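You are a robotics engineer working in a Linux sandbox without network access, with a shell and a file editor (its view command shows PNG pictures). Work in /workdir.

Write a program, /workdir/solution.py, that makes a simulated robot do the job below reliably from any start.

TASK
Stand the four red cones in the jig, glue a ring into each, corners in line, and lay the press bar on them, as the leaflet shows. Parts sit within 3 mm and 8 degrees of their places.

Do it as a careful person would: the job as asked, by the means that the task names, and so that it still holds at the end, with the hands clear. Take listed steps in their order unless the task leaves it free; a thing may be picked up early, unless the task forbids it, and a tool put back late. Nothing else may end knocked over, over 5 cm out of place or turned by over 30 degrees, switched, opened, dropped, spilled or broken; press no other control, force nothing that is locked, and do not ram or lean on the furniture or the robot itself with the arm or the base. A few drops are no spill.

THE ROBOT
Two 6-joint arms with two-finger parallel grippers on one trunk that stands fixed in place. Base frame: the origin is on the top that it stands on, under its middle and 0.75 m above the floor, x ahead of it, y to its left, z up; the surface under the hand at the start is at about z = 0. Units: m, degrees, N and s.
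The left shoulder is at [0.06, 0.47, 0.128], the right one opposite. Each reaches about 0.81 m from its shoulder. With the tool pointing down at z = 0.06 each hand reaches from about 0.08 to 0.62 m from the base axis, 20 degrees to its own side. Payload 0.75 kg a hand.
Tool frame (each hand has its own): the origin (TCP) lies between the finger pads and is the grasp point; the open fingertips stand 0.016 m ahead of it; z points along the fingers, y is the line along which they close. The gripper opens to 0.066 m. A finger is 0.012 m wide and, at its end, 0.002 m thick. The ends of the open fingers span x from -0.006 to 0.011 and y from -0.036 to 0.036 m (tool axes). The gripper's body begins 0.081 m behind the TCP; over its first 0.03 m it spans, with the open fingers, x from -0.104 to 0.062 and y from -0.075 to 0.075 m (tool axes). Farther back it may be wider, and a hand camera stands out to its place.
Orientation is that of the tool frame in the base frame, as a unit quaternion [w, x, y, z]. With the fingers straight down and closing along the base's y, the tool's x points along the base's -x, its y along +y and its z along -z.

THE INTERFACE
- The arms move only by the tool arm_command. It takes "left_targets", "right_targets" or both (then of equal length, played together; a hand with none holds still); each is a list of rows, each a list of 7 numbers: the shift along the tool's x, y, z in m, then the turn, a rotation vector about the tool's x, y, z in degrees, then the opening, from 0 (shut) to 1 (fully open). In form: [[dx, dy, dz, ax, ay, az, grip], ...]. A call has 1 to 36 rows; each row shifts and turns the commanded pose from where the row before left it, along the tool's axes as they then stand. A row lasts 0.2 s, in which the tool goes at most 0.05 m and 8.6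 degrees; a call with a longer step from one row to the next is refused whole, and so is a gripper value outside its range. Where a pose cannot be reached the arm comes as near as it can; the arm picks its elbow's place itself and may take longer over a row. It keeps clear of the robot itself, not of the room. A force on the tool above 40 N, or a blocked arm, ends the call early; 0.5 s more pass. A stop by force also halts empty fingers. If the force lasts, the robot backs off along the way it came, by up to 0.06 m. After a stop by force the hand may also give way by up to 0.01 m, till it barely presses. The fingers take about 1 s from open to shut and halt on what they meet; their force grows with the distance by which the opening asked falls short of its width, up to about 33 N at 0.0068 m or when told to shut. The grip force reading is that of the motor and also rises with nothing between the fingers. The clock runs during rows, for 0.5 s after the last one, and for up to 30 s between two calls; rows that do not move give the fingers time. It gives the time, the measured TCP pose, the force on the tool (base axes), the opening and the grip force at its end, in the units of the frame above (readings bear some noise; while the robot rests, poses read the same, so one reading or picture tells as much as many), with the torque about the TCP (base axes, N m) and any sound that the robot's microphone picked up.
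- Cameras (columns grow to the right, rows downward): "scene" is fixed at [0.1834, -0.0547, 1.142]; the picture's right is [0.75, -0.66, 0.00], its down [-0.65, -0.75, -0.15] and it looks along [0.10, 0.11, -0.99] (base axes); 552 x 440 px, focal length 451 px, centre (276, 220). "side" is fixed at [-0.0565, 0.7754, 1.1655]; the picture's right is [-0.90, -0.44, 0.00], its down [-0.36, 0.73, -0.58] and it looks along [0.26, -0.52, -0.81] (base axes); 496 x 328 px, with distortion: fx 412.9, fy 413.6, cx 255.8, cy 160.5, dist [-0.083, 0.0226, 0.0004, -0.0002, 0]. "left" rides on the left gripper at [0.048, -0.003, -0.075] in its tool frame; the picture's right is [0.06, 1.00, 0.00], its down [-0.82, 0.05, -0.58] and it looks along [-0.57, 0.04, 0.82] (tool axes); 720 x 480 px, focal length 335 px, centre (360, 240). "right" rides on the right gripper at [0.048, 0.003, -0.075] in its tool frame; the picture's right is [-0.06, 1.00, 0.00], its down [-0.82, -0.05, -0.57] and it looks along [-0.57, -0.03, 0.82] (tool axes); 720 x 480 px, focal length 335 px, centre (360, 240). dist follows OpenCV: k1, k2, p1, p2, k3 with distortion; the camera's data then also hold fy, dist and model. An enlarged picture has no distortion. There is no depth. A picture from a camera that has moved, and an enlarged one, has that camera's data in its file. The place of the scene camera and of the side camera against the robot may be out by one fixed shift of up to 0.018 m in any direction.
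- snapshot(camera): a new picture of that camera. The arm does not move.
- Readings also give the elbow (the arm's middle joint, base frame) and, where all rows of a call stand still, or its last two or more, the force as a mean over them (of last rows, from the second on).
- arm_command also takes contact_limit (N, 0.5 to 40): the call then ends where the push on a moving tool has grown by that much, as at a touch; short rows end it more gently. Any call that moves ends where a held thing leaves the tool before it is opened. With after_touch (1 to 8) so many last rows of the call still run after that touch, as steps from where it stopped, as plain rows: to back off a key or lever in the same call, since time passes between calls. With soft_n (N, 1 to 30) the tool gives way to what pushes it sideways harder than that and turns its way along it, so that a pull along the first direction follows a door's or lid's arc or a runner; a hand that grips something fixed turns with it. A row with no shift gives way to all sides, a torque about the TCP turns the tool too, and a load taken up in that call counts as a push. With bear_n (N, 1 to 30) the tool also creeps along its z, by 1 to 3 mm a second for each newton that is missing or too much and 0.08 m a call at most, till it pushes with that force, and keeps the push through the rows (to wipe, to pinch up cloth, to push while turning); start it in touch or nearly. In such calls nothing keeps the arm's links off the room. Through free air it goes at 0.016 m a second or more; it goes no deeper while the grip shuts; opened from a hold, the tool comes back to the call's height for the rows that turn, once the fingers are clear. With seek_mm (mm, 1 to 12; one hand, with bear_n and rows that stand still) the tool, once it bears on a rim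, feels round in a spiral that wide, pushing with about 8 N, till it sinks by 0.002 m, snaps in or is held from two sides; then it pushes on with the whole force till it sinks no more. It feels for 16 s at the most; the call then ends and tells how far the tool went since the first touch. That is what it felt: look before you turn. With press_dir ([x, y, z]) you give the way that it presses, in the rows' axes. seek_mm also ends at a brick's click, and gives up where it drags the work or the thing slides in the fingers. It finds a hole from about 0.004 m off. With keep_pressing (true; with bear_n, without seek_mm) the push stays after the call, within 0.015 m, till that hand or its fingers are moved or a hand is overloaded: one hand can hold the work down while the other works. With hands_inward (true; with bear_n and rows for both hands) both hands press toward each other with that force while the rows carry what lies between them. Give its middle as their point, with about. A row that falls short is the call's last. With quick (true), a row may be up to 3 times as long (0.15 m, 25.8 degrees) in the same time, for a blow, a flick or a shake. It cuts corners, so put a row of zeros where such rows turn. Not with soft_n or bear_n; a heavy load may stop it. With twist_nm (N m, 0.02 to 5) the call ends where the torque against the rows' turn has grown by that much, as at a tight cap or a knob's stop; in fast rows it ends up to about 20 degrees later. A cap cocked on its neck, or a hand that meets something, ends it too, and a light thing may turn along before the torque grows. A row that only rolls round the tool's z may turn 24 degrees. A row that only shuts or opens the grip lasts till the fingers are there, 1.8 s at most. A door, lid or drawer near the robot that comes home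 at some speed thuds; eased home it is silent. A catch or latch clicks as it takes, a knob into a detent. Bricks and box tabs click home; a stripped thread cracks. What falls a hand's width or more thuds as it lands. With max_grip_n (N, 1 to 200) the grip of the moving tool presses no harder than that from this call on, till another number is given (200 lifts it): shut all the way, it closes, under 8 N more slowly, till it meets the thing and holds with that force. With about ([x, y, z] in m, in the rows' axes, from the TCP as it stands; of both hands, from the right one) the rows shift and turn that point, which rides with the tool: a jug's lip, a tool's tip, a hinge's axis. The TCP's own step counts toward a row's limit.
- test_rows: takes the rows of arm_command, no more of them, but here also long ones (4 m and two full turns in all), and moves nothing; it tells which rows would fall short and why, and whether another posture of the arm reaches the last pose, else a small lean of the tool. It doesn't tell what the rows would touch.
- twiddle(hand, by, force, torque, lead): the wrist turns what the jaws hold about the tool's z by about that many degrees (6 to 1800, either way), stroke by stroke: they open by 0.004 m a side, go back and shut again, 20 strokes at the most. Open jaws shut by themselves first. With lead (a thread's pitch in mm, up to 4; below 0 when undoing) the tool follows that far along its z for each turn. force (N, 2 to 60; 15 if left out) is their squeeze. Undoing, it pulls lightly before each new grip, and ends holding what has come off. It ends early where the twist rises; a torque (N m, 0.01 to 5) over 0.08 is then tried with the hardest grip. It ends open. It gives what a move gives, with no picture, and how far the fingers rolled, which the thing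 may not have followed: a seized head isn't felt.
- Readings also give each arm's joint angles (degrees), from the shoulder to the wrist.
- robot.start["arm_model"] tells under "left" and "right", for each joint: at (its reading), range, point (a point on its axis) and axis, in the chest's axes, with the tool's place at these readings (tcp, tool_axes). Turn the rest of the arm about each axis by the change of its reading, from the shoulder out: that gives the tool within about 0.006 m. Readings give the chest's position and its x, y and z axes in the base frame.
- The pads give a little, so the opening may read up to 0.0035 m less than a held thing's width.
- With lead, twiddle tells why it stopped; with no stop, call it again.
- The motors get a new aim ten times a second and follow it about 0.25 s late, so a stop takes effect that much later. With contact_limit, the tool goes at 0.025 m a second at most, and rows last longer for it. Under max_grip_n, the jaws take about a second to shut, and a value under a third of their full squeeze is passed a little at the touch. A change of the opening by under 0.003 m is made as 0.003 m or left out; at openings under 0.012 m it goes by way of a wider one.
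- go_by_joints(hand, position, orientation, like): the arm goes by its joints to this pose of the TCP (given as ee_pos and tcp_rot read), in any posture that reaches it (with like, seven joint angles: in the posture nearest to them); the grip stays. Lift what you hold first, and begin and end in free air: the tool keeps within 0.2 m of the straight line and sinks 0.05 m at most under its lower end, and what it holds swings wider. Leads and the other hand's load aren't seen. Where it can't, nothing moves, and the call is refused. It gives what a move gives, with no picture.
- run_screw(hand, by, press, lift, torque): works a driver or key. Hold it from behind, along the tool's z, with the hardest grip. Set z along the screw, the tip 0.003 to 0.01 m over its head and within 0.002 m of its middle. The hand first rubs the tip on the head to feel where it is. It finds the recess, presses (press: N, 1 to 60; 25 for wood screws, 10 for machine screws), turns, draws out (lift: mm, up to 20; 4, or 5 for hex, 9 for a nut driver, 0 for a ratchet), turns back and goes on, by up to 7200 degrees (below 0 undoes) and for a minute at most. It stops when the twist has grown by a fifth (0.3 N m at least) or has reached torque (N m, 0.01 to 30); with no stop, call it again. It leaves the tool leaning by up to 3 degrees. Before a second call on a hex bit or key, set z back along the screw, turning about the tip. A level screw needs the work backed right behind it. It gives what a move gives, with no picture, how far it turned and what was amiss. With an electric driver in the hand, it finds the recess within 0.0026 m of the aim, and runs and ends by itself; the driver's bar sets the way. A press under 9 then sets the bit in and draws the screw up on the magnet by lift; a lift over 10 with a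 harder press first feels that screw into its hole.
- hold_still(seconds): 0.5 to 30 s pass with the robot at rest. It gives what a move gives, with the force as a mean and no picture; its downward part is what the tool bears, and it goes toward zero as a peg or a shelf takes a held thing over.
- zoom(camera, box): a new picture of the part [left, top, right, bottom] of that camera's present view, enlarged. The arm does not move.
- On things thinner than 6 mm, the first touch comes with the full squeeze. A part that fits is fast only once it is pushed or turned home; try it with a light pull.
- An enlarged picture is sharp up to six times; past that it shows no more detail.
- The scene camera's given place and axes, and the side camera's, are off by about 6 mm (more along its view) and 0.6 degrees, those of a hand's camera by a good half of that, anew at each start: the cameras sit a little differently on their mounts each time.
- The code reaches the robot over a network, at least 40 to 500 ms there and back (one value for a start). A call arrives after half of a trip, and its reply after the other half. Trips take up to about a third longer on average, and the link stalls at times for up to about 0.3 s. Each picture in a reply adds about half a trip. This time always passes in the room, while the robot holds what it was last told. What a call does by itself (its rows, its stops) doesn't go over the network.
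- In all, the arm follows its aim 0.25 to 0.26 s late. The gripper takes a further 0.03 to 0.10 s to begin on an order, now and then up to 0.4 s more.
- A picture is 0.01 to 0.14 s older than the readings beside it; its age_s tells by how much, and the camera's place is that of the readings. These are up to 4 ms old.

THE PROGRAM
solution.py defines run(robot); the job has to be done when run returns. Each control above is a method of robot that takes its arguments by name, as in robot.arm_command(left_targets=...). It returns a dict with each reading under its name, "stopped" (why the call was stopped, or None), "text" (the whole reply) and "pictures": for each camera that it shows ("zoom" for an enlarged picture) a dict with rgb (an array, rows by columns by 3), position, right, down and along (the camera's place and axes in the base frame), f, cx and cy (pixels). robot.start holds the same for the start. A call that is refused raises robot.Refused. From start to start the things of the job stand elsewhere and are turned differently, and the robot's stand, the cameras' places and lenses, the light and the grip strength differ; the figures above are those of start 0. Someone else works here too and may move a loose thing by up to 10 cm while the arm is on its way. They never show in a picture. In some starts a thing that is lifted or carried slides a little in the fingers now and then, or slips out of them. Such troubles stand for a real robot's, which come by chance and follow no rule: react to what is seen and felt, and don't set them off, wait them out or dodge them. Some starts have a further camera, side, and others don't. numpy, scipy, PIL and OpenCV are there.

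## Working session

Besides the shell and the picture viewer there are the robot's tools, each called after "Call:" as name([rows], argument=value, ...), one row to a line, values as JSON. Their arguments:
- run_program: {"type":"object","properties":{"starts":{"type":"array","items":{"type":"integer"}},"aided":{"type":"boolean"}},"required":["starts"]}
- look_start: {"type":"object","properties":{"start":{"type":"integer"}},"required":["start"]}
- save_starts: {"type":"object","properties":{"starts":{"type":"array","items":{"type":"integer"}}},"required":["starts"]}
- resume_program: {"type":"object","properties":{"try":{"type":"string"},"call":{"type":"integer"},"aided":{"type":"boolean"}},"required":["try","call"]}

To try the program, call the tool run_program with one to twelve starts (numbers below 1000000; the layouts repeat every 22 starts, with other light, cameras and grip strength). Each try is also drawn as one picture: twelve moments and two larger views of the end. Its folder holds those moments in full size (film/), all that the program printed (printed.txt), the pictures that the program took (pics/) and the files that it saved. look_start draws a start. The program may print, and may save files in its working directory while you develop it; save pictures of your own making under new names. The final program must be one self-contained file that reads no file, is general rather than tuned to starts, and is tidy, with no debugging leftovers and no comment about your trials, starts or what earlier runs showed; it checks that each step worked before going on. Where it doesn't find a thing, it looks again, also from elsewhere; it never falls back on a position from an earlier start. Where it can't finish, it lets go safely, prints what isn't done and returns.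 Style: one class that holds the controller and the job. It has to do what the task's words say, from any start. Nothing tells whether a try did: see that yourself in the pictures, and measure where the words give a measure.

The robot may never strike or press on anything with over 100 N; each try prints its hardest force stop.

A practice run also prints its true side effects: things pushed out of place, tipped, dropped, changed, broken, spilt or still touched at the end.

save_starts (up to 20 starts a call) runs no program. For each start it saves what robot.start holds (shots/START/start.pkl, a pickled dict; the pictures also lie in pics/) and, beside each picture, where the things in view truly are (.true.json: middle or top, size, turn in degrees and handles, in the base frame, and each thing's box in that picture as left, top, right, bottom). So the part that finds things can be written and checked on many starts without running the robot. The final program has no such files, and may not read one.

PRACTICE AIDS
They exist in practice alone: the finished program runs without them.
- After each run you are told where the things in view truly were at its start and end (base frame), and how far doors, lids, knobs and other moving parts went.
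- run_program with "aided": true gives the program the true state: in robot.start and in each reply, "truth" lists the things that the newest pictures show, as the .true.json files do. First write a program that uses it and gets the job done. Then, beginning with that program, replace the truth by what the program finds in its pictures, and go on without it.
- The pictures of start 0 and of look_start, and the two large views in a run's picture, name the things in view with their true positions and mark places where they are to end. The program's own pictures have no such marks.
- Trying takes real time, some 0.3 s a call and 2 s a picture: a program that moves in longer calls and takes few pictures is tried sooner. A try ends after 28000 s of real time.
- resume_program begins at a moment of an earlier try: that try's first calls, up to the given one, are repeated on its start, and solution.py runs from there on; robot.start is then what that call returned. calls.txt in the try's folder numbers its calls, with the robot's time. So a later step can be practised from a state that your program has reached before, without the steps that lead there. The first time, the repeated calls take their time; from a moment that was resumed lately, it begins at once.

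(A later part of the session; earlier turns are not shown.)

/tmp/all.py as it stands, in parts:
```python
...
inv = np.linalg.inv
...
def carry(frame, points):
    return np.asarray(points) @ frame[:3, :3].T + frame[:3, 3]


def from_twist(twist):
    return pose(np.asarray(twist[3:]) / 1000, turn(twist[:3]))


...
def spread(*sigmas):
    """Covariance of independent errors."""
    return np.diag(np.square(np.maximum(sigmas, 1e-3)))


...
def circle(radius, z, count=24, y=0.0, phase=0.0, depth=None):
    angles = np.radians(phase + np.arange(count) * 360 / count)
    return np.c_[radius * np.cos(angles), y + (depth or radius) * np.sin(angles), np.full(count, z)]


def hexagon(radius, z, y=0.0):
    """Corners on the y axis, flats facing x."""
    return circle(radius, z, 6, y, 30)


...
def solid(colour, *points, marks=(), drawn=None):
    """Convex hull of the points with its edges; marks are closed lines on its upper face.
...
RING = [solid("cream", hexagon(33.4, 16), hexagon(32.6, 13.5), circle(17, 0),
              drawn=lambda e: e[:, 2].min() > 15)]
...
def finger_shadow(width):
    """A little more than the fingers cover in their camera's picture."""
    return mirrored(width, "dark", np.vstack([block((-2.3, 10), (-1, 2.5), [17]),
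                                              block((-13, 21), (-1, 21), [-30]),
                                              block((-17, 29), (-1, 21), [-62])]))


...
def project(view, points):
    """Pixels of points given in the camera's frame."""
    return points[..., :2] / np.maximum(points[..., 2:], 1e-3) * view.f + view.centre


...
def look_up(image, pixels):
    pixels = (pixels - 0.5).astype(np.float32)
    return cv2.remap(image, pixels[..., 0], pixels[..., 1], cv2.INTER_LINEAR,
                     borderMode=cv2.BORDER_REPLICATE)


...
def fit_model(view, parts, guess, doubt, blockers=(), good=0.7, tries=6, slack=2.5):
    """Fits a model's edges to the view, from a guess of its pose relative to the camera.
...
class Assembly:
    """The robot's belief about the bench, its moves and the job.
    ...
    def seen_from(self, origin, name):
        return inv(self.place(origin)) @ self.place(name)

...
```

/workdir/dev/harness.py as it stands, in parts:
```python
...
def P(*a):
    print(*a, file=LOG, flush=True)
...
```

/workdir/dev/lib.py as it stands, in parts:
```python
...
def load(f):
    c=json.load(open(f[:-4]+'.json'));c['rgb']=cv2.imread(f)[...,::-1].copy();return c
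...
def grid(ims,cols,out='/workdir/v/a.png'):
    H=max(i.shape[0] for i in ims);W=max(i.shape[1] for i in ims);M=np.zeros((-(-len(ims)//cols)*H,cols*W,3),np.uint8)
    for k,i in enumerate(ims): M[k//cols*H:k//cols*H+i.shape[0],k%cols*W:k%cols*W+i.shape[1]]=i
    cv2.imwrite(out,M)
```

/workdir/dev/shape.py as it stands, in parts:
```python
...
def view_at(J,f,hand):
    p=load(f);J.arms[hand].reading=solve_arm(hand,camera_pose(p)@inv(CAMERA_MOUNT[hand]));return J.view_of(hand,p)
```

```bash
cd /workdir && cat dev/harness.py dev/off.py dev/plan3.py dev/plan4.py dev/x5.py dev/lib.py
```

```text
# ================= development harness (not part of the final program)
import time, pickle, traceback, copy, os
np.set_printoptions(precision=2, suppress=True, linewidth=200)
LOG = open('log.txt', 'w')
def P(*a):
    print(*a, file=LOG, flush=True)
def overlay(view, items, blockers=()):
    im = np.clip(255 * (view.rgb[..., ::-1] * 0.8) ** 0.8, 0, 255).astype(np.uint8).copy()
    for parts, rel, bl, col in items:
        e = visible_edges(view, parts, rel, bl, 3)
        for u in project(view, carry(rel, e.points)): cv2.circle(im, (int(u[0]), int(u[1])), 0, col, -1)
    return im
class Counting:
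    def __init__(s, robot):
        s.robot = robot; s.start = robot.start; s.Refused = robot.Refused; s.n = 0; s.t = robot.start.get('time_s', 0); s.truth = robot.start.get('truth'); s.last = robot.start
    def __getattr__(s, k):
        f = getattr(s.robot, k)
        def g(**kw):
            r = f(**kw); s.n += 1; s.t = r.get('time_s', s.t); s.last = r
            if r.get('truth'): s.truth = r['truth']
            if r.get('stopped'): P('   STOP', r['stopped'], '|', r['text'][:600].replace('\n', ' / '))
            elif k == 'arm_command':
                extra = [l for l in r['text'].split('\n') if not any(w in l.split(':')[0] for w in ('left_', 'right_', 'chest', 'time_s'))]
                if extra and extra != getattr(Counting, 'seen', None): Counting.seen = extra; P('   TEXT', extra)
            return r
        return g
CEN = {'cone': (0, 0, -.0495), 'ring': (0, 0, .008), 'bottle': (0, 0, .054), 'bar': (0, 0, .024)}
class Dev(Assembly):
    def __init__(s, robot):
        s.robot = robot
        if 'scene' in robot.start.get('pictures', {}) and robot.start.get('time_s', 1) < .5: super().__init__(robot)
    def tag(s): return f'[{s.robot.n} {s.robot.t:.0f}s]'
    def absorb(s, camera, name, fit, wanted=True):
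        before = s.seen_from(camera, name); odd = s.weigh(camera, name, fit)[2]
        ok = super().absorb(camera, name, fit, wanted)
        msg = ''
        k = name.split()[0]
        if s.robot.truth and k in CEN:
            c = carry(s.place(name), CEN[k]); T = [t for t in s.robot.truth if k in t['name']]
            if T:
                b = min(T, key=lambda t: norm(c - t['centre'])); msg = f"truth err {(c - b['centre']) * 1e3} yaw {b['yaw']} tilt {b['tilt']}"
        P(s.tag(), ' fit', camera[:5], name, f'sh {fit.share:.2f} n {fit.count} odd {odd:.0f} d', to_twist(inv(before) @ s.seen_from(camera, name)).round(1), 'local', to_twist(s.nodes[name].local).round(1) if s.nodes[name].parent else '', msg, '' if ok else 'REFUSED')
        return ok
    def observe(s, view, name, wanted=False):
        r = super().observe(view, name, wanted)
        if r is False: P(s.tag(), ' MISS', view.camera, name)
        view.drawn = getattr(view, 'drawn', []) + [(kind_of(name).parts, s.seen_from(view.camera, name), s.blockers(view, name), (0, 255, 0) if r else (0, 0, 255))]
        cv2.imwrite(f'o{view.n:03d}_{view.source}.jpg', overlay(view, view.drawn))
        return r
    def view_of(s, camera, picture):
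        v = super().view_of(camera, picture); v.n = s.robot.n
        if camera in SIDE: P(s.tag(), ' creep', to_twist(inv(s.arms[camera].tool) @ camera_pose(picture) @ inv(CAMERA_MOUNT[camera])))
        return v
    def match_spot(s, camera, sort, spot):
        f = super().match_spot(camera, sort, spot); P(s.tag(), ' spot', sort.colour, spot[:2] * 1e3, f'{f.share:.2f} {f.count}'); return f
    def play(s, hand, path, speed=1.0):
        a = s.arms[hand]; lean = a.lean.copy(); q0 = s.joints(hand)
        super().play(hand, path, speed)
        e = s.joints(hand) - path[-1]; T = chain(hand, path[-1])[-1]
        P(s.tag(), hand[0], 'q', s.joints(hand).round(0), 'dq', (path[-1] - q0).round(1), 'e', e.round(2), 'flip', ((a.lean - lean) / 2).astype(int), 'mm', ((chain(hand, s.joints(hand))[-1] - T)[:3, 3] * 1e3).round(1), f'w {a.width * 1e3:.1f}')
    def set_grip(s, hand, opening, **kw):
        super().set_grip(hand, opening, **kw); P(s.tag(), 'grip', hand, opening, kw, s.arms[hand].width, s.robot.last[hand + '_finger_force'])
    def route(s, hand, goal):
        t = time.process_time(); p = super().route(hand, goal)
        P(s.tag(), ' route', len(p), f'gap {s.gaps(hand, p, load=s.load_of(hand)).min() * 1e3:.0f} cpu {time.process_time() - t:.1f}'); return p
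    def best_dabs(s, socket, grasp):
        c, d = super().best_dabs(socket, grasp); B = d[0]; P(s.tag(), f' dabs c{c:.0f} az{heading(B[:,2]):.0f} t{angle_between(B[:3,2],-Z):.0f} h{heading((B@grasp)[:,2]):.0f}'); return c, d
    def settle(s, hand, tool, within=1.0, speed=0.5):
        m = super().settle(hand, tool, within, speed); L = s.arms[hand].load
        if L and 'jig' in s.nodes:
            F = s.seen_from('jig', L) @ (NOZZLE if L == 'bottle' else np.eye(4)); k = 0 if L == 'bar' else SOCKET_Y[np.argmin(abs(SOCKET_Y - F[1, 3]))]
            P(s.tag(), ' AT', L, (F[:3, 3] - [0, k, CONE_SEAT]) * 1e3, 'rot', rotvec(F), f'miss {m:.1f} F', s.robot.last.get(hand + '_wrist_force'))
        return m
    def checkpoint(s, label):
        pickle.dump({k: v for k, v in s.__dict__.items() if k != 'robot'}, open(f'cp_{label}.pkl', 'wb')); P(s.tag(), 'CHECKPOINT', label, 'call', s.robot.n)
        P('   offsets', {h: a.offsets for h, a in s.arms.items()})
    def restore(s, path):
        s.__dict__.update(pickle.load(open(path, 'rb')))
        st = path.split('_start')[1].split('/')[0]
        s.robot.start = {**s.robot.start, 'pictures': {c: {**__import__('json').load(open(f'{os.path.dirname(path)}/pics/000_{c}.json')), 'rgb': cv2.imread(f'{os.path.dirname(path)}/pics/000_{c}.png')} for c in ('scene', 'left', 'right')}} if not hasattr(s, 'lenses') else s.robot.start
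        if not hasattr(s, 'lenses'): s.lenses = {c: lens_of(p) for c, p in s.robot.start['pictures'].items()}
        if 'left_ee_pos' in s.robot.start: s.take_readings(s.robot.start)
for _n in [n for n in ('survey', 'pick', 'stand_cone', 'glue_cone', 'glue_all', 'seat_ring', 'lay_bar', 'recover', 'take_bottle', 'return_bottle') if hasattr(Assembly, n)]:
    def _wrap(_n=_n):
        def f(s, *a, **k):
            P(s.tag(), '==', _n, [x for x in a if isinstance(x, (str, int))])
            try: r = getattr(Assembly, _n)(s, *a, **k)
            except RuntimeError as e: P(s.tag(), '!! TROUBLE in', _n, e); raise
            if _n != 'pick': s.checkpoint(f'{s.robot.n:03d}_{_n}')
            return r
        setattr(Dev, _n, f)
    _wrap()
def run(robot):
    job = Dev(Counting(robot))
    try: main(job)
    except Exception: P(traceback.format_exc()); print(traceback.format_exc()[-400:])
    P(job.tag(), 'END cpu', time.process_time())
def main(job): job.work()
exec(open('/workdir/dev/lib.py').read())
import time
def truth_of(st):
    T={}
    for f in glob.glob(f'shots/{st}/pics/*true.json'):
        for t in json.load(open(f))['things']: T[(t['name'],*t['centre'])]=t
    return list(T.values())
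def job_of(st):
    S=pickle.load(open(f'shots/{st}/start.pkl','rb'));J=Assembly(Record(start=S));n={}
    T=truth_of(st);c=np.array([t['centre'] for t in T if 'cone' in t['name']])
    J.set_on_bench('jig',pose((c[:,0].min()+.013,c[:,1].min()-.308,0)),1)
    for t in T:
        k=[k for k in KINDS if k in t['name']]
        if not k: continue
        k=k[0];name=J.missing(k)[0]
        if k=='cone':
            R=turn((t['yaw']-90)*Z)@CONE_LYING[:3,:3];F=pose(t['centre']+R[:,2]*.0495,R)
        else: F=pose([*t['centre'][:2],0],turn((t['yaw']-(0 if k=='bottle' else 90))*Z))
        J.set_on_bench(name,F,1)
    for h in SIDE: J.arms[h].reading=PARKED.copy()
    return J
def seated(st):
    J=job_of(st)
    for k,n in enumerate(J.things('cone')): J.set_node(n,'jig',pose((0,SOCKET_Y[k],CONE_SEAT)),SLACK); J.seated['cone',k]=n
    return J
exec(open('/workdir/dev/off.py').read())
for st in map(int,sys.argv[1:]):
    J=seated(st);J.seated={('cone',k):n for k,n in enumerate(J.things('cone'))};t=time.time()
    g=J.best_grasp('right','bottle',bottle_grasps(),lambda g:0);out=[]
    J.arms['right'].width=.021
    for s in range(4):
        c,d=J.best_dabs(s,g);B=d[min(d)];J.dots[s]=list(d)
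        out.append(f'c{c:.0f} az{heading(B[:,2]):.0f} t{angle_between(B[:3,2],-Z):.0f} h{heading((B@g)[:,2]):.0f}')
    print(st,'bottle',J.place('bottle')[:2,3],'yaw %.0f slant %.0f'%(heading(g[:,2]),angle_between(g[:3,2],-Z)),out,'%.1fs'%(time.time()-t))
    J.arms['right'].width=.066;out=[];t=time.time()
    for s in range(4):
        loose=[n for n in J.things('ring') if n not in J.seated.values()];name=max(loose,key=lambda r:J.place(r)[1,3])
        try:
            g=J.best_grasp('right',name,ring_grasps(),lambda g:J.ring_goal(name,s,g)[1]);seat,c=J.ring_goal(name,s,g)
            T=J.place(name)@g
            out.append(f'{(J.place(name)[:2,3]*1e3).round()} s{angle_between(g[:3,2],-Z):.0f} p{J.strain("right",[T],(name,"bench")):.0f} c{c:.0f}')
        except RuntimeError as e: out.append(f'{(J.place(name)[:2,3]*1e3).round()} FAIL');seat=pose((0,SOCKET_Y[s],RING_SEAT))
        J.seated['ring',s]=name;J.set_node(name,'jig',seat,SLACK)
    print('    ',out,'%.1fs'%(time.time()-t))
exec(open('/workdir/dev/off.py').read())
for st in map(int,sys.argv[1:]):
    J=seated(st);J.seated={('cone',k):n for k,n in enumerate(J.things('cone'))};t=time.time()
    g=J.best_grasp('right','bottle',bottle_grasps(),lambda g:0);out=[]
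    J.arms['right'].width=.021
    for s in range(4):
        c,d=J.best_dabs(s,g);B=d[min(d)];J.dots[s]=list(d)
        gp=J.gaps('right',[J.posture('right',J.mouth(s)@b@g) for b in d.values()],[J.seated['cone',s]],('bottle',inv(g))).min()*1e3 if c<np.inf else 0
        out.append(f'g{gp:.0f} c{c:.0f} az{heading(B[:,2]):.0f} t{angle_between(B[:3,2],-Z):.0f} h{heading((B@g)[:,2]):.0f}')
    print(st,'bottle',J.place('bottle')[:2,3],'yaw %.0f slant %.0f'%(heading(g[:,2]),angle_between(g[:3,2],-Z)),out,'%.1fs'%(time.time()-t))
def rings(job):
    job.snapshot('scene'); P('TRUTH', [(t['centre'], t['yaw'], t['tilt']) for t in job.robot.truth if 'ring' in t['name']])
def main(job):
    job.restore('/workdir/runs/018_start4/cp_glued.pkl')
    for s in (3, 2, 1, 0):
        if s == 0:
            for _ in range(14): job.robot.hold_still(seconds=30)
        before = set(n for n in job.things('ring') if job.nodes[n].parent)
        job.seat_ring(s)
        name = (set(n for n in job.things('ring') if job.nodes[n].parent) - before).pop()
        job.seated['ring', s] = name
        job.park('right'); rings(job)
        job.look_closely('scene', job.mouth(s)[:3, 3], .05, job.seated['cone', s], name)
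    job.checkpoint('rings')
import glob,json,pickle,os,sys
open('/tmp/all.py','w').write(''.join(open(f).read() for f in sorted(glob.glob('/workdir/src/*.py'))));exec(compile(open('/tmp/all.py').read(),'/tmp/all.py','exec'))
np.set_printoptions(precision=2, suppress=True, linewidth=170)
def load(f):
    c=json.load(open(f[:-4]+'.json'));c['rgb']=cv2.imread(f)[...,::-1].copy();return c
def overlay(view,items,sc=1,blockers=()):
    im=np.clip(255*(view.rgb[...,::-1]*0.8)**0.8,0,255).astype(np.uint8);im=cv2.resize(im,None,fx=sc,fy=sc,interpolation=cv2.INTER_CUBIC)
    for parts,rel in items:
        e=visible_edges(view,parts,rel,blockers,3)
        for u in project(view,carry(rel,e.points)): cv2.circle(im,(int(u[0]*sc),int(u[1]*sc)),0,(0,255,0),-1)
    return im
def grid(ims,cols,out='/workdir/v/a.png'):
    H=max(i.shape[0] for i in ims);W=max(i.shape[1] for i in ims);M=np.zeros((-(-len(ims)//cols)*H,cols*W,3),np.uint8)
    for k,i in enumerate(ims): M[k//cols*H:k//cols*H+i.shape[0],k%cols*W:k%cols*W+i.shape[1]]=i
    cv2.imwrite(out,M)
```

View /workdir/start0/pics/000_scene.png

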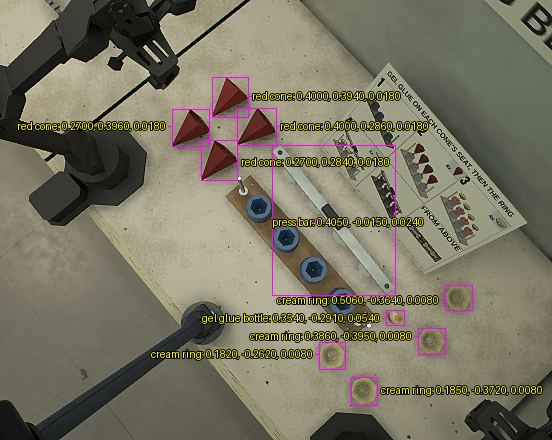

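```bash
cd /workdir && cat dev/shape.py dev/mont.py dev/ed.py dev/x6.py; ls runs runs/019_start4 | head -120; ls v | head -50; cat shots/4/pics/000_scene.true.json | head -60
```

```text
exec(open('/workdir/dev/plan1.py').read().split("if __name__")[0])
from scipy.spatial import cKDTree
def shape_fit(model,P,free,views,rounds=(3,3,2,2,2,2),anchor=None):
    """views: list of Record(view, rel, blockers(list of (parts, pose)))"""
    P=dict(P)
    for reach in rounds:
        parts=model(P);alt=[model({**P,k:P[k]+.3}) for k in free];rows=[];rs=[];sh=[]
        for j,w in enumerate(views):
            e=visible_edges(w.view,parts,w.rel,w.blockers,3);px=project(w.view,carry(w.rel,e.points))
            off,wt=match_edges(w.view,e,px,reach);Jm=np.zeros((len(off),len(free)+6*len(views)))
            Jm[:,len(free)+6*j:][:,:6]=np.einsum('ni,nik->nk',e.normals,pixel_motion(w.view,w.rel,e.points))
            for i,a in enumerate(alt):
                e2=visible_edges(w.view,a,w.rel,w.blockers,1);p2=project(w.view,carry(w.rel,e2.points))
                d,k=cKDTree(np.c_[p2,e2.normals*10]).query(np.c_[px,e.normals*10])
                Jm[:,i]=np.where(d<3,((p2[k]-px)*e.normals).sum(1),0)/.3
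            ww=np.sqrt(wt/(1+(off/(reach/2.5))**2)**2);rows.append(Jm*ww[:,None]);rs.append(off*ww);sh.append(((abs(off)<1.3)&(wt>.12)).mean())
        Jm=np.vstack(rows);r=np.concatenate(rs);H=Jm.T@Jm+.15*np.eye(Jm.shape[1]);x=np.linalg.solve(H,Jm.T@r)
        for i,k in enumerate(free): P[k]+=x[i]
        for j,w in enumerate(views): w.rel=w.rel@from_twist(x[len(free)+6*j:][:6])
    sd=np.sqrt(np.diag(inv(H)))
    print({k:f'{P[k]:.2f}±{sd[i]:.2f}' for i,k in enumerate(free)});print(np.round(sh,2))
    return P
def view_at(J,f,hand):
    p=load(f);J.arms[hand].reading=solve_arm(hand,camera_pose(p)@inv(CAMERA_MOUNT[hand]));return J.view_of(hand,p)
#!/usr/bin/env python3
"""mont.py out cols scale files..."""
import sys,cv2,numpy as np,os
out,cols,sc=sys.argv[1],int(sys.argv[2]),float(sys.argv[3])
ims=[]
for f in sys.argv[4:]:
    crop=None
    if ':' in f: f,c=f.split(':'); crop=[int(x) for x in c.split(',')]
    i=cv2.imread(f)
    if crop: i=i[crop[1]:crop[3],crop[0]:crop[2]]
    i=cv2.resize(i,None,fx=sc,fy=sc,interpolation=cv2.INTER_AREA if sc<1 else cv2.INTER_CUBIC)
    i=(255*(i/255.)**0.8).astype(np.uint8)
    cv2.putText(i,os.path.basename(f)[:-4],(3,12),0,0.45,(0,255,255),1); ims.append(i)
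H=max(i.shape[0] for i in ims);W=max(i.shape[1] for i in ims)
rows=(len(ims)+cols-1)//cols
M=np.zeros((rows*H,cols*W,3),np.uint8)
for k,i in enumerate(ims): M[k//cols*H:k//cols*H+i.shape[0],k%cols*W:k%cols*W+i.shape[1]]=i
cv2.imwrite(out,M)
def sub(f,a,b,n=1):
    f=f if '/' in f else [x for x in __import__('glob').glob('/workdir/src/*.py') if x.split('/')[-1][0]==f][0]
    s=open(f).read(); assert s.count(a)>=1,(f,a); open(f,'w').write(s.replace(a,b) if n==0 else s.replace(a,b,n))
def cut(f,a,b,new):
    """replace from the start of a up to (not including) b"""
    f=f if '/' in f else [x for x in __import__('glob').glob('/workdir/src/*.py') if x.split('/')[-1][0]==f][0]
    s=open(f).read(); i=s.index(a); j=s.index(b,i+len(a)) if b else len(s); open(f,'w').write(s[:i]+new+s[j:])
import re
def main(job):
    job.restore('/workdir/runs/018_start4/cp_glued.pkl')
    R = job.robot.robot; out = []
    rng = np.random.default_rng(1)
    for k in range(260):
        bearing = rng.uniform(-30, 115); yaw = bearing + rng.uniform(-160, 160); slant = rng.choice((-15, 0, 0, 15, 30)); z = rng.choice((.026, .026, .06))
        far = pose(SHOULDER['right'] * [1, 1, 0] + turn(bearing * Z) @ [.30, 0, z], tool_axes(yaw, slant))
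        near = pose(SHOULDER['right'] * [1, 1, 0] + turn(bearing * Z) @ [.08, 0, z], far[:3, :3])
        q = solve_arm('right', far)
        if q is None or leeway(q) < 0: continue
        tools = list(chain('right', np.linspace(job.arms['right'].command, q, 9)[1:])[-1]) + between(far, near, 22)
        last = job.arms['right'].commanded_tool; rows = []
        for t in tools:
            d = inv(last) @ t; rows.append([*map(float, d[:3, 3]), *map(float, rotvec(d)), 1.]); last = t
        try: r = R.test_rows(right_targets=rows)
        except Exception as e: P('refused', e); continue
        if k < 3: P(r)
        out.append((tools, r['text']))
    pickle.dump(out, open('probe.pkl', 'wb'))
runs:
003_start4
004_start4
005_start4
006_start4
007_start2
007_start4
007_start5
008_start2
009_start4
010_start4
011_start2
011_start4
012_start4
012_start9
013_start18
013_start4
014_start4
015_start4
016_start4
017_start4
018_start4
019_start4
020_start4

runs/019_start4:
calls.txt
cp_025_seat_ring.pkl
film
film.png
log.txt
o002_right.jpg
o005_right.jpg
o007_right.jpg
o010_right.jpg
o012_right.jpg
o018_right.jpg
o022_right.jpg
o025_right.jpg
o028_scene.jpg
o030_right.jpg
o033_right.jpg
o039_right.jpg
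o045_right.jpg
o051_right.jpg
pics
printed.txt
solution.py
a.png
b.png
mleft.png
mright.png
sc0.png
sc12.png
sc18.png
sc6.png
{"time_s": 0.0, "things": [{"name": "red cone", "centre": [0.27, 0.284, 0.018], "size": [0.082, 0.071, 0.099], "yaw": 95.0, "tilt": 71, "foot_top_z": [-0.032, 0.067], "box": [131, 213, 163, 253]}, {"name": "cream ring", "centre": [0.13, -0.001, 0.008], "size": [0.067, 0.058, 0.016], "yaw": -94.0, "tilt": 0, "foot_top_z": [0.0, 0.016], "box": [253, 270, 279, 293]}, {"name": "red cone", "centre": [0.27, 0.396, 0.018], "size": [0.082, 0.071, 0.099], "yaw": 86.0, "tilt": 71, "foot_top_z": [-0.032, 0.067], "box": [89, 217, 121, 257]}, {"name": "cream ring", "centre": [0.151, -0.349, 0.008], "size": [0.067, 0.058, 0.016], "yaw": 12.0, "tilt": 0, "foot_top_z": [0.0, 0.016], "box": [390, 251, 415, 275]}, {"name": "red cone", "centre": [0.4, 0.286, 0.018], "size": [0.082, 0.071, 0.099], "yaw": 84.0, "tilt": 71, "foot_top_z": [-0.032, 0.067], "box": [133, 166, 164, 204]}, {"name": "cream ring", "centre": [0.25, -0.361, 0.008], "size": [0.067, 0.058, 0.016], "yaw": 41.0, "tilt": 0, "foot_top_z": [0.0, 0.016], "box": [390, 212, 414, 236]}, {"name": "red cone", "centre": [0.4, 0.394, 0.018], "size": [0.082, 0.071, 0.099], "yaw": 93.0, "tilt": 71, "foot_top_z": [-0.032, 0.067], "box": [88, 168, 120, 207]}, {"name": "cream ring", "centre": [0.337, -0.492, 0.008], "size": [0.067, 0.058, 0.016], "yaw": 22.0, "tilt": 0, "foot_top_z": [0.0, 0.016], "box": [434, 177, 459, 199]}, {"name": "press bar", "centre": [0.412, -0.024, 0.024], "size": [0.456, 0.056, 0.048], "yaw": -96.0, "tilt": 0, "foot_top_z": [0.0, 0.048], "box": [180, 163, 354, 187]}, {"name": "gel glue bottle", "centre": [0.447, -0.332, 0.054], "size": [0.034, 0.023, 0.108], "yaw": -122.0, "tilt": 0, "foot_top_z":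 [0.0, 0.108], "box": [374, 139, 391, 159]}]}
```

```bash
cd /workdir && ls runs/019_start4/pics | tail -42 | tr '\n' ' '; cut -c1-170 runs/019_start4/log.txt | grep -v -e creep -e TEXT | head -70
```

```text
284_right.json 284_right.png 287_right.json 287_right.png 289_right.json 289_right.png 293_right.json 293_right.png 295_right.json 295_right.png 301_right.json 301_right.png 305_right.json 305_right.png 309_right.json 309_right.png 311_scene.json 311_scene.png 312_zoom.json 312_zoom.png 314_right.json 314_right.png 317_right.json 317_right.png 323_right.json 323_right.png 330_right.json 330_right.png 336_right.json 336_right.png [0 437s] == seat_ring [3]
[0 437s] == pick ['right', 'ring 2', 12]
[0 437s]  route 53 gap 31 cpu 0.0
[1 443s] r q [ 81.   4. 118.   2.  29.  -6.] dq [ 81.   25.5  35.6   2.5 -83.4  -5.4] e [ 0.05  0.89 -0.33 -1.97  0.75  1.04] flip [ 1  1  1  1 -1 -1] mm [ 2.6 -1.5 -6.1]
[2 443s]  fit right jig sh 0.84 n 70 odd 1 d [-0.4 -0.2 -0.3  1.5 -2.1 -0.3] local   
[2 443s]  fit right ring 2 sh 0.88 n 68 odd 0 d [ 0.   0.   0.2 -0.  -0.   0.6] local  truth err [-5.09 -2.83  0.04] yaw -94.0 tilt 0 
[3 446s] r q [ 81.  11. 117.   4.  23.  -7.] dq [ 0.   6.7 -1.7  2.4 -6.  -1.5] e [ 0.01 -0.07  0.62 -0.23 -0.14  0.08] flip [ 0  0 -1  0  0  0] mm [-0.3 -3.4 -2.9] w 65.
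[4 447s] r q [ 81.  11. 117.   4.  23.  -7.] dq [-0.   0.1 -0.6  0.3  0.1 -0.1] e [ 0.02  0.07  0.06 -0.45 -0.03  0.56] flip [0 0 0 0 1 0] mm [ 0.4 -0.5 -0.9] w 65.9
[5 447s]  fit right ring 2 sh 0.77 n 75 odd 1 d [ 0.  -0.   0.1 -0.1 -0.6 -0. ] local  truth err [-5.02 -2.86  0.04] yaw -94.0 tilt 0 
[6 450s] r q [ 81.  16. 115.   6.  19.  -9.] dq [ 0.   5.6 -2.1  1.4 -3.7 -1.6] e [-0.02 -0.15  0.26  0.57 -0.43 -0.54] flip [ 0  0  0  0 -1  0] mm [-0.3 -0.   0.5] w 65.
[7 450s]  fit right ring 2 sh 0.73 n 88 odd 0 d [ 0.  -0.1  0.2 -0.3 -0.3 -0.1] local  truth err [-5.01 -2.89  0.04] yaw -94.0 tilt 0 
[8 454s] grip right 0 {'max_grip_n': 12} 0.0571 10.0
[9 456s] r q [ 81.  13. 113.   5.  24.  -8.] dq [ 0.  -3.6 -1.7 -1.2  5.3  1.3] e [-0.09  0.11  0.11  0.51 -0.11 -0.47] flip [ 0 -1  0 -1  1  1] mm [-0.1 -0.5 -1.3] w 57.
[10 456s]  fit right ring 2 sh 0.63 n 67 odd 1 d [ 0.6 -1.4  0.2  0.   0.9 -0.1] local [  38.9 -146.9  -10.3   14.3   -0.6   26.7] truth err [-3.76 -3.24 -0.38] yaw -94.0
[10 456s]  route 62 gap 24 cpu 0.1
[11 463s] r q [ 66.  40.  45.  13.  69. -26.] dq [-15.2  26.7 -68.2   6.7  45.2 -17. ] e [ 0.03  0.58 -0.11  0.83 -0.21 -0.84] flip [ 0  0  1  1 -1 -1] mm [-2.1  2.4 -4.7
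[12 463s]  fit right cone 1 sh 1.00 n 47 odd 1 d [ 0.  -0.1 -0.2  0.8  1.5 -1.4] local [ -0.    0.    0.1   0.1 150.1 116.4] truth err [-3.82 -3.2   0.1 ] yaw 90.0 tilt 0
[12 463s]  fit right ring 2 sh 0.60 n 64 odd 0 d [ 0.1 -0.  -0.4  0.  -0.  -0. ] local [  39.4 -146.8  -10.3   14.3   -0.6   26.7] truth err [-3.27 -5.    2.17] yaw -89.0
[13 466s] r q [ 66.  40.  49.  13.  65. -27.] dq [ 0.  -0.5  4.9 -0.3 -4.6 -0.6] e [-0.01  0.2  -0.63  0.47  0.57 -0.53] flip [ 0  0  0 -1  0  0] mm [-1.4  0.8  1.6] w 57
[14 467s] r q [ 66.  40.  50.  12.  64. -26.] dq [ 0.  -0.2  0.7 -0.5 -0.6  0.5] e [ 0.03 -0.01  0.39 -0.05 -0.42  0.02] flip [0 0 0 0 0 1] mm [-0.   0.1 -2. ] w 57.1
[15 468s] r q [ 66.  40.  49.  12.  65. -26.] dq [-0.   0.  -0.4  0.   0.4 -0. ] e [ 0.08 -0.05 -0.82 -0.61  0.65  0.7 ] flip [ 0  0 -1  0  1  0] mm [ 0.9 -0.1  4.7] w 57
[16 470s] r q [ 66.  40.  50.  12.  64. -26.] dq [-0.1  0.   0.8  0.6 -0.7 -0.7] e [ 0.03  0.15  0.46 -0.13 -0.49  0.09] flip [-1  0  1  1 -1 -1] mm [ 0.3  0.1 -4.1] w 57
[17 471s] r q [ 66.  39.  50.  12.  65. -27.] dq [-0.  -0.2 -0.4  0.1  0.5 -0.1] e [-0.03 -0.21  0.    0.1   0.35 -0.51] flip [ 0  0 -1  0  1  0] mm [-0.5 -1.   1.8] w 57
[17 471s]  AT ring 2 [-0.43 -1.02  5.76] rot [-0.13 -0.05 60.49] miss 2.4 F [-1.3, -2.4, -3.3]
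[18 471s]  fit right cone 1 sh 0.83 n 78 odd 0 d [ 0.1  0.1  0.  -0.3  0.  -0.4] local [  0.    0.    0.1   0.1 150.1 116.4] truth err [-3.83 -3.19  0.1 ] yaw 90.0 tilt 0
[18 471s]  fit right ring 2 sh 0.67 n 72 odd 0 d [-0.  -0.3  0.1 -0.1  0.  -0. ] local [  39.3 -147.1  -10.4   14.4   -0.5   26.7] truth err [-4.3  -5.58  0.85] yaw -89.0
[19 474s] r q [ 66.  40.  52.  13.  62. -27.] dq [ 0.   0.4  2.2  0.2 -2.5  0. ] e [-0.17 -0.28 -0.12  0.3  -0.2  -0.21] flip [ 0  1  1  0 -1  0] mm [1.3 0.6 4.3] w 57.1
[20 476s] r q [ 66.  40.  52.  12.  63. -27.] dq [ 0.2  0.3  0.1 -0.3  0.2  0.2] e [-0.03 -0.1   0.22 -0.23  0.16  0.14] flip [ 1  0  0 -1  1  1] mm [ 0.4 -1.5 -0.8] w 57
[21 477s] r q [ 66.  40.  52.  12.  62. -26.] dq [ 0.   0.1 -0.2  0.2 -0.2 -0.1] e [ 0.07 -0.13  0.28 -0.24 -0.05  0.38] flip [ 0  0 -1  1 -1 -1] mm [-0.3 -0.8 -0.5] w 57
[21 477s]  AT ring 2 [ -0.3   -0.84 -10.05] rot [-0.17  0.1  59.73] miss 1.2 F [-3.3, -10.9, -1.9]
[22 477s]  fit right cone 1 sh 0.88 n 119 odd 1 d [-0.   0.  -0.1  0.   0.3  0.6] local [  0.    0.    0.1   0.1 150.1 116.4] truth err [-3.83 -3.16  0.11] yaw 90.0 tilt 
[22 477s]  fit right ring 2 sh 0.69 n 74 odd 0 d [-0.  -0.   0.1 -0.1  0.   0.1] local [  39.1 -147.2  -10.4   14.5   -0.5   26.6] truth err [-3.38 -5.63  1.14] yaw -90.0
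[23 480s] grip right 0.066 {} 0.0659 0.1
[24 483s] r q [ 65.  34.  54.  13.  67. -27.] dq [-1.2 -6.6  2.4  0.1  4.4 -0.3] e [ 0.1   0.51  0.13  0.11 -0.05 -0.05] flip [-1 -1  1  0  1  0] mm [-1.1  0.7 -6. ] w 65
[25 483s]  fit right cone 1 sh 0.92 n 126 odd 4 d [-0.1  0.  -0.   0.3  0.1 -1.3] local [  0.    0.1   0.1   0.1 150.2 116.4] truth err [-3.84 -3.11  0.08] yaw 90.0 tilt 
[25 483s]  fit right ring 2 sh 0.81 n 73 odd 1 d [ 0.3 -0.1 -0.  -1.5 -1.1 -1.2] local [  0.3   0.1  59.9  -0.2 146.8 105. ] truth err [-4.17 -6.59  4.19] yaw -90.0 tilt 
[25 483s] CHECKPOINT 025_seat_ring call 25
   offsets {'left': array([ 0.59, -0.11, -0.34, -2.26,  1.22, -4.18]), 'right': array([-0.23, -0.38,  0.45, -0.5 ,  2.01, -2.81])}
[25 483s]  route 40 gap 41 cpu 0.0
[26 489s] r q [ -1. -24.  81.   1. 112.  -1.] dq [-65.  -55.6  27.6 -12.8  45.4  26.9] e [-0.56 -1.52 -0.72  0.92 -0.33 -0.56] flip [ 0  0  0 -1  0  1] mm [-5.1  0.8  9.9
TRUTH [([0.283, 0.12, 0.109], -90.0, 0), ([0.151, -0.349, 0.008], 12.0, 0), ([0.25, -0.361, 0.008], 41.0, 0), ([0.337, -0.492, 0.008], 22.0, 0)]
[28 489s]  fit scene cone 1 sh 0.99 n 78 odd 1 d [-0.   0.   0.   0.1 -0.  -0.1] local [  0.    0.1   0.1   0.1 150.1 116.4] truth err [-3.79 -3.13  0.04] yaw 90.0 tilt 0
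[28 489s]  MISS scene camera ring 2
[28 489s] == seat_ring [2]
[28 489s] == pick ['right', 'ring 3', 12]
[28 489s]  route 85 gap 48 cpu 0.0
[29 498s] r q [  41.  -24.  141.    7.   77. -151.] dq [  41.7   -0.5   59.1    6.8  -34.9 -151.7] e [ 0.12 -0.51  0.54 -0.57 -0.21  0.92] flip [ 1  0  0  1 -1 -1] mm [-0
[30 498s]  fit right ring 3 sh 0.79 n 67 odd 1 d [ 0.1 -0.1  0.1  1.4 -0.   0.5] local  truth err [-6.96 -1.3   0.01] yaw 12.0 tilt 0 
[31 502s] r q [  43.  -19.  146.    8.   67. -152.] dq [ 1.4  4.1  5.8  1.4 -9.8 -1.1] e [ 0.28  1.03 -0.28 -0.37 -0.02  0.47] flip [0 1 0 0 0 0] mm [ 0.6 -0.1 -1.9] w 65
[32 503s] r q [  43.  -21.  147.    9.   67. -153.] dq [-0.3 -1.   0.3  0.4  0.  -0.5] e [-0.08 -0.62  0.11  0.03 -0.08 -0.58] flip [-1 -1  0  0  0  0] mm [0.3 0.1 1.2] w
[33 503s]  fit right ring 3 sh 0.74 n 77 odd 0 d [0.1 0.  0.  0.2 0.3 0.2] local  truth err [-6.98 -1.28  0.02] yaw 12.0 tilt 0 
[34 506s] r q [  42.  -20.  148.    9.   65. -153.] dq [ 1.4  4.8  4.2  1.1 -8.4  0.2] e [-1.69 -3.65 -3.33 -0.8   7.08 -0.67] flip [1 1 0 0 0 1] mm [ 6.8 -0.2 25.2] w 65
[35 507s] r q [  43.  -20.  148.    9.   65. -153.] dq [ 1.7  3.6  3.3  0.8 -7.1  0.7] e [-1.58 -3.61 -3.32 -0.87  7.08 -0.52] flip [0 0 0 0 0 0] mm [ 6.7 -0.3 25.1] w 65
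[36 508s] r q [  42.  -20.  148.    9.   65. -153.] dq [ 1.6  3.6  3.3  0.9 -7.1  0.5] e [-1.65 -3.57 -3.31 -0.81  7.13 -0.63] flip [0 0 0 0 0 0] mm [ 6.5 -0.4 25. ] w 65
[37 509s] r q [  42.  -20.  148.    9.   65. -154.] dq [ 1.7  3.6  3.3  0.8 -7.1  0.6] e [-1.64 -3.58 -3.28 -0.82  7.11 -0.73] flip [0 0 0 0 0 0] mm [ 6.4 -0.5 24.9] w 65
[38 510s] r q [  43.  -20.  148.    9.   65. -154.] dq [ 1.6  3.6  3.3  0.8 -7.1  0.7] e [-1.6  -3.62 -3.22 -0.81  7.09 -0.7 ] flip [0 0 0 0 0 0] mm [ 6.1 -0.6 24.8] w 65
[39 510s]  fit right ring 3 sh 0.71 n 79 odd 0 d [ 0.1  0.  -0.  -0.  -0.1  0.1] local  truth err [-6.94 -1.29  0.02] yaw 12.0 tilt 0 
[40 513s] r q [  43.  -20.  148.    9.   65. -153.] dq [ 1.5  3.6  3.2  0.9 -7.   0.6] e [-1.37 -3.63 -3.16 -0.94  7.04 -0.44] flip [0 0 0 0 0 0] mm [ 5.7 -0.7 24.5] w 65
[41 514s] r q [  43.  -20.  148.    9.   65. -153.] dq [ 1.4  3.6  3.2  0.9 -7.   0.4] e [-1.37 -3.64 -3.12 -0.94  7.02 -0.44] flip [0 0 0 0 0 0] mm [ 5.6 -0.8 24.4] w 65
[42 516s] r q [  43.  -20.  148.    9.   65. -153.] dq [ 1.4  3.6  3.1  0.9 -7.   0.4] e [-1.37 -3.66 -3.09 -0.94  7.   -0.45] flip [0 0 0 0 0 0] mm [ 5.5 -0.9 24.3] w 65
[43 517s] r q [  43.  -20.  148.    9.   65. -153.] dq [ 1.4  3.7  3.1  0.9 -7.   0.4] e [-1.35 -3.61 -3.13 -0.93  6.99 -0.43] flip [0 0 0 0 0 0] mm [ 5.6 -0.7 24.3] w 65
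[44 518s] r q [  43.  -20.  148.    9.   65. -153.] dq [ 1.3  3.6  3.1  0.9 -7.   0.4] e [-1.35 -3.62 -3.09 -0.93  6.97 -0.43] flip [0 0 0 0 0 0] mm [ 5.5 -0.8 24.2] w 65
[45 518s]  fit right ring 3 sh 0.68 n 76 odd 0 d [ 0.   0.  -0.   0.1 -0.1  0. ] local  truth err [-6.92 -1.29  0.02] yaw 12.0 tilt 0 
[46 521s] r q [  43.  -20.  148.    9.   65. -153.] dq [ 1.3  3.6  3.1  0.9 -7.   0.4] e [-1.29 -3.66 -3.01 -0.93  6.91 -0.37] flip [0 0 0 0 0 0] mm [ 5.2 -0.9 24. ] w 65
[47 522s] r q [  43.  -20.  148.    9.   65. -153.] dq [ 1.3  3.7  3.   0.9 -6.9  0.4] e [-1.36 -3.58 -3.06 -0.87  6.98 -0.47] flip [0 0 0 0 0 0] mm [ 5.2 -0.9 24. ] w 65
[48 523s] r q [  43.  -20.  148.    9.   65. -153.] dq [ 1.4  3.6  3.1  0.9 -7.   0.5] e [-1.27 -3.54 -3.06 -0.96  7.   -0.34] flip [0 0 0 0 0 0] mm [ 5.1 -1.  23.9] w 65
[49 524s] r q [  43.  -20.  148.    9.   65. -153.] dq [ 1.3  3.5  3.1  1.  -7.   0.3] e [-1.25 -3.56 -3.05 -0.95  7.   -0.32] flip [0 0 0 0 0 0] mm [ 5.  -1.  23.9] w 65
[50 525s] r q [  43.  -20.  148.    9.   65. -153.] dq [ 1.2  3.6  3.1  1.  -7.   0.3] e [-1.25 -3.54 -3.04 -0.95  6.97 -0.33] flip [0 0 0 0 0 0] mm [ 5.  -1.  23.8] w 65
[51 525s]  fit right ring 3 sh 0.68 n 76 odd 0 d [ 0.  0. -0.  0. -0. -0.] local  truth err [-6.91 -1.29  0.02] yaw 12.0 tilt 0 
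[52 532s] grip right 0 {'max_grip_n': 12} 0.0002 0.1
```

```bash
cd /workdir && p=runs/019_start4/pics; python3 dev/mont.py v/a.png 3 0.72 $p/284_right.png $p/289_right.png $p/295_right.png $p/305_right.png $p/309_right.png $p/312_zoom.png
```

```text
(no output)
```

View /workdir/v/a.png

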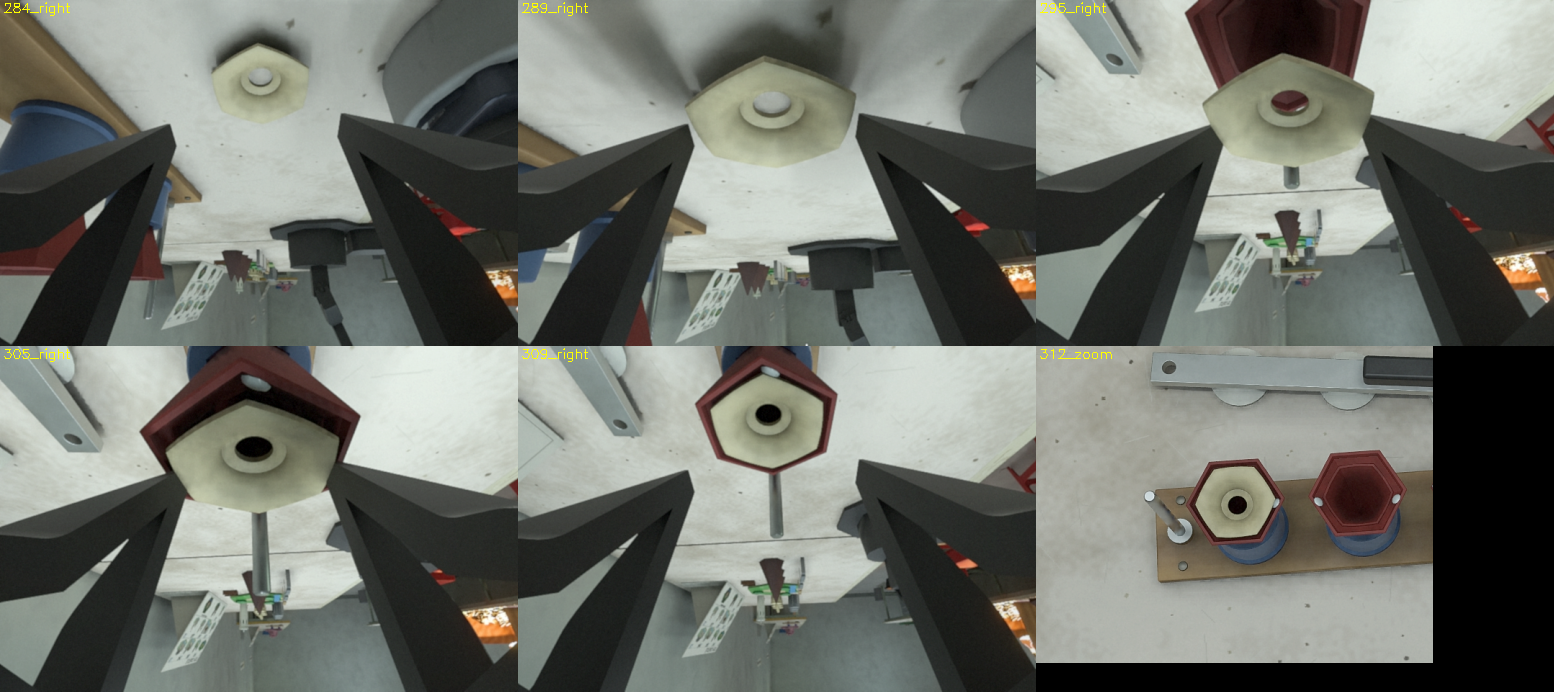

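```bash
cd /workdir && cat dev/rect.py; ls pics | head -30; ls runs/003_start4/pics runs/004_start4/pics | head -80 | tr '\n' ' '
```

```text
exec(open('/workdir/dev/lib.py').read())
ims=[]
for st in (4,15,18,7,13,19):
    p=load(f'shots/{st}/pics/000_scene.png');v=make_view(p,white_of(p),camera_pose(p))
    xs=np.arange(.8,-.15,-.003);ys=np.arange(.65,-.85,-.003)
    P=np.dstack([*np.meshgrid(ys,xs)][::-1]+[np.zeros((len(xs),len(ys)))])
    im=np.clip(look_up(v.rgb,pixel_of(v,P))[...,::-1]*200,0,255).astype(np.uint8).copy()
    for y in (-.6,-.65,-.7): cv2.line(im,(int((.65-y)/.003),0),(int((.65-y)/.003),400),(0,0,255),1)
    for x in (0,.5,.6): cv2.line(im,(0,int((.8-x)/.003)),(500,int((.8-x)/.003)),(255,0,0),1)
    cv2.putText(im,str(st),(5,20),0,.7,(0,255,255),2);ims.append(im)
grid(ims,3)
def qR(q): return Rotation.from_quat([q[1], q[2], q[3], q[0]]).as_matrix()
for h in SIDE:
    A=[to_twist(inv(pose(rd[h+'_ee_pos'],qR(rd[h+'_tcp_rot'])))@camera_pose(p)) for st in (4,5,2) for hh,rd,p in pickle.load(open(f'runs/007_start{st}/data.pkl','rb')) if hh==h]
    print(np.mean(A,0),np.std(A,0))
    A=[to_twist(inv(chain(h,np.delete(rd[h+'_joint angles'],2)*joint_signs(h))[-1])@pose(rd[h+'_ee_pos'],qR(rd[h+'_tcp_rot']))) for st in (4,5,2) for hh,rd,p in pickle.load(open(f'runs/007_start{st}/data.pkl','rb')) if hh==h]
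    print(np.mean(A,0),np.std(A,0))
for st in range(22):
    L=[t for f in glob.glob(f'shots/{st}/pics/*true.json')+glob.glob(f'shots/{st+22}/pics/*true.json') for t in json.load(open(f))['things'] if t['name']=='leaflet']
    if L: print(st,L[0])
runs/003_start4/pics: 000_left.json 000_left.png 000_right.json 000_right.png 000_scene.json 000_scene.png 000_side.json 000_side.png 001_zoom.json 001_zoom.png 002_zoom.json 002_zoom.png 003_zoom.json 003_zoom.png 004_zoom.json 004_zoom.png 005_zoom.json 005_zoom.png 006_zoom.json 006_zoom.png 007_zoom.json 007_zoom.png 008_zoom.json 008_zoom.png  runs/004_start4/pics: 000_left.json 000_left.png 000_right.json 000_right.png 000_scene.json 000_scene.png 000_side.json 000_side.png 005_right.json 005_right.png 007_right.json 007_right.png 010_right.json 010_right.png 014_right.json 014_right.png 018_left.json 018_left.png 020_left.json 020_left.png 
```

```bash
cd /workdir && python3 dev/mont.py v/a.png 4 0.7 runs/003_start4/pics/00[1-8]_zoom.png
```

```text
(no output)
```

View /workdir/v/a.png

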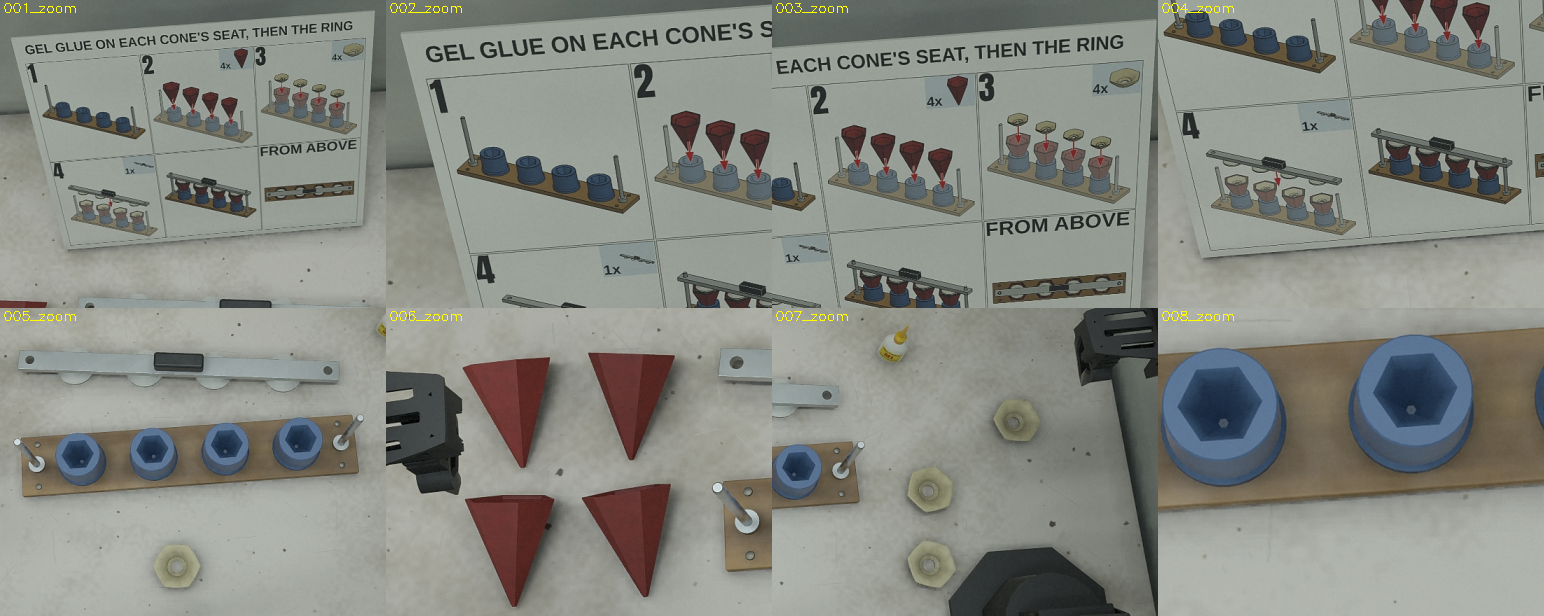

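```bash
cd /workdir && cat > dev/fitring.py <<'EOF'
exec(open('/workdir/dev/shape.py').read())
J=Assembly(Record(start=pickle.load(open('shots/4/start.pkl','rb'))));J.__dict__.update(pickle.load(open('runs/018_start4/cp_glued.pkl','rb')))
def twelve(rc,zc,rf,zf):
    a=np.zeros((12,3));a[::2]=hexagon(rc,zc);a[1::2]=circle(rf,zf,6,0,60);return a
def model(P):
    return [solid('cream',twelve(P['rc'],16,P['rf'],P['zf']),twelve(P['rc2'],P['z2'],P['rf2'],P['z2']+P['zf']-16),circle(17,0),drawn=lambda e:e[:,2].min()>10,
       marks=[circle(P['rh'],P['zh'],16)])]
P0=dict(rc=33.,rf=29.,zf=16,rc2=32.4,rf2=28.4,z2=14,rh=8,zh=3)
views=[];held=from_twist([39.3,-147.1,-10.4,14.4,-.5,26.7])
for n,name in ((284,'ring 2'),(287,'ring 2'),(289,'ring 2'),(293,None),(295,None),(314,'ring 3'),(317,'ring 3'),(323,'ring 3')):
    J.arms['right'].width=.0659 if name else .0571
    v=view_at(J,f'runs/019_start4/pics/{n}_right.png','right')
    rel=J.seen_from(v.camera,name) if name else J.seen_from(v.camera,'right')@held
    bl=[(finger_shadow(J.arms['right'].width),J.seen_from(v.camera,'right'))]
    f=fit_model(v,RING,rel,spread(1,1,2,3,3,2),bl);views.append(Record(view=v,rel=f.relative,blockers=bl,n=n))
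ims=[]
for w in views:
    # rectify at the rim plane
    g=np.arange(-42,42,.2)/1000
    Pp=np.dstack([*np.meshgrid(g,g),np.full((len(g),len(g)),.016)])
    im=np.clip(look_up(w.view.rgb,project(w.view,carry(w.rel,Pp)))[...,::-1]*230,0,255).astype(np.uint8).copy()
    h=hexagon(33.4,16)[:,:2]
    for a in h: cv2.circle(im,tuple(((a+42)/.2).astype(int).tolist()),2,(0,0,255),-1)
    for a in circle(29,16,6,0,0)[:,:2]: cv2.circle(im,tuple(((a+42)/.2).astype(int).tolist()),2,(255,0,0),-1)
    print(w.n,inv(w.rel)[:3,3]*1e3);ims.append(im)
grid(ims,4)
pickle.dump(views,open('/tmp/ringviews.pkl','wb'))
EOF
python3 dev/fitring.py
```

```text
284 [-98.42 -52.9  129.97]
287 [-83.13 -42.38  96.76]
289 [-69.27 -34.75  69.78]
293 [-66.81 -34.24  72.94]
295 [-66.42 -34.6   72.64]
314 [ 63.71 -43.78 157.6 ]
317 [ 57.66 -37.74 119.37]
323 [ 55.55 -37.07 111.57]
```

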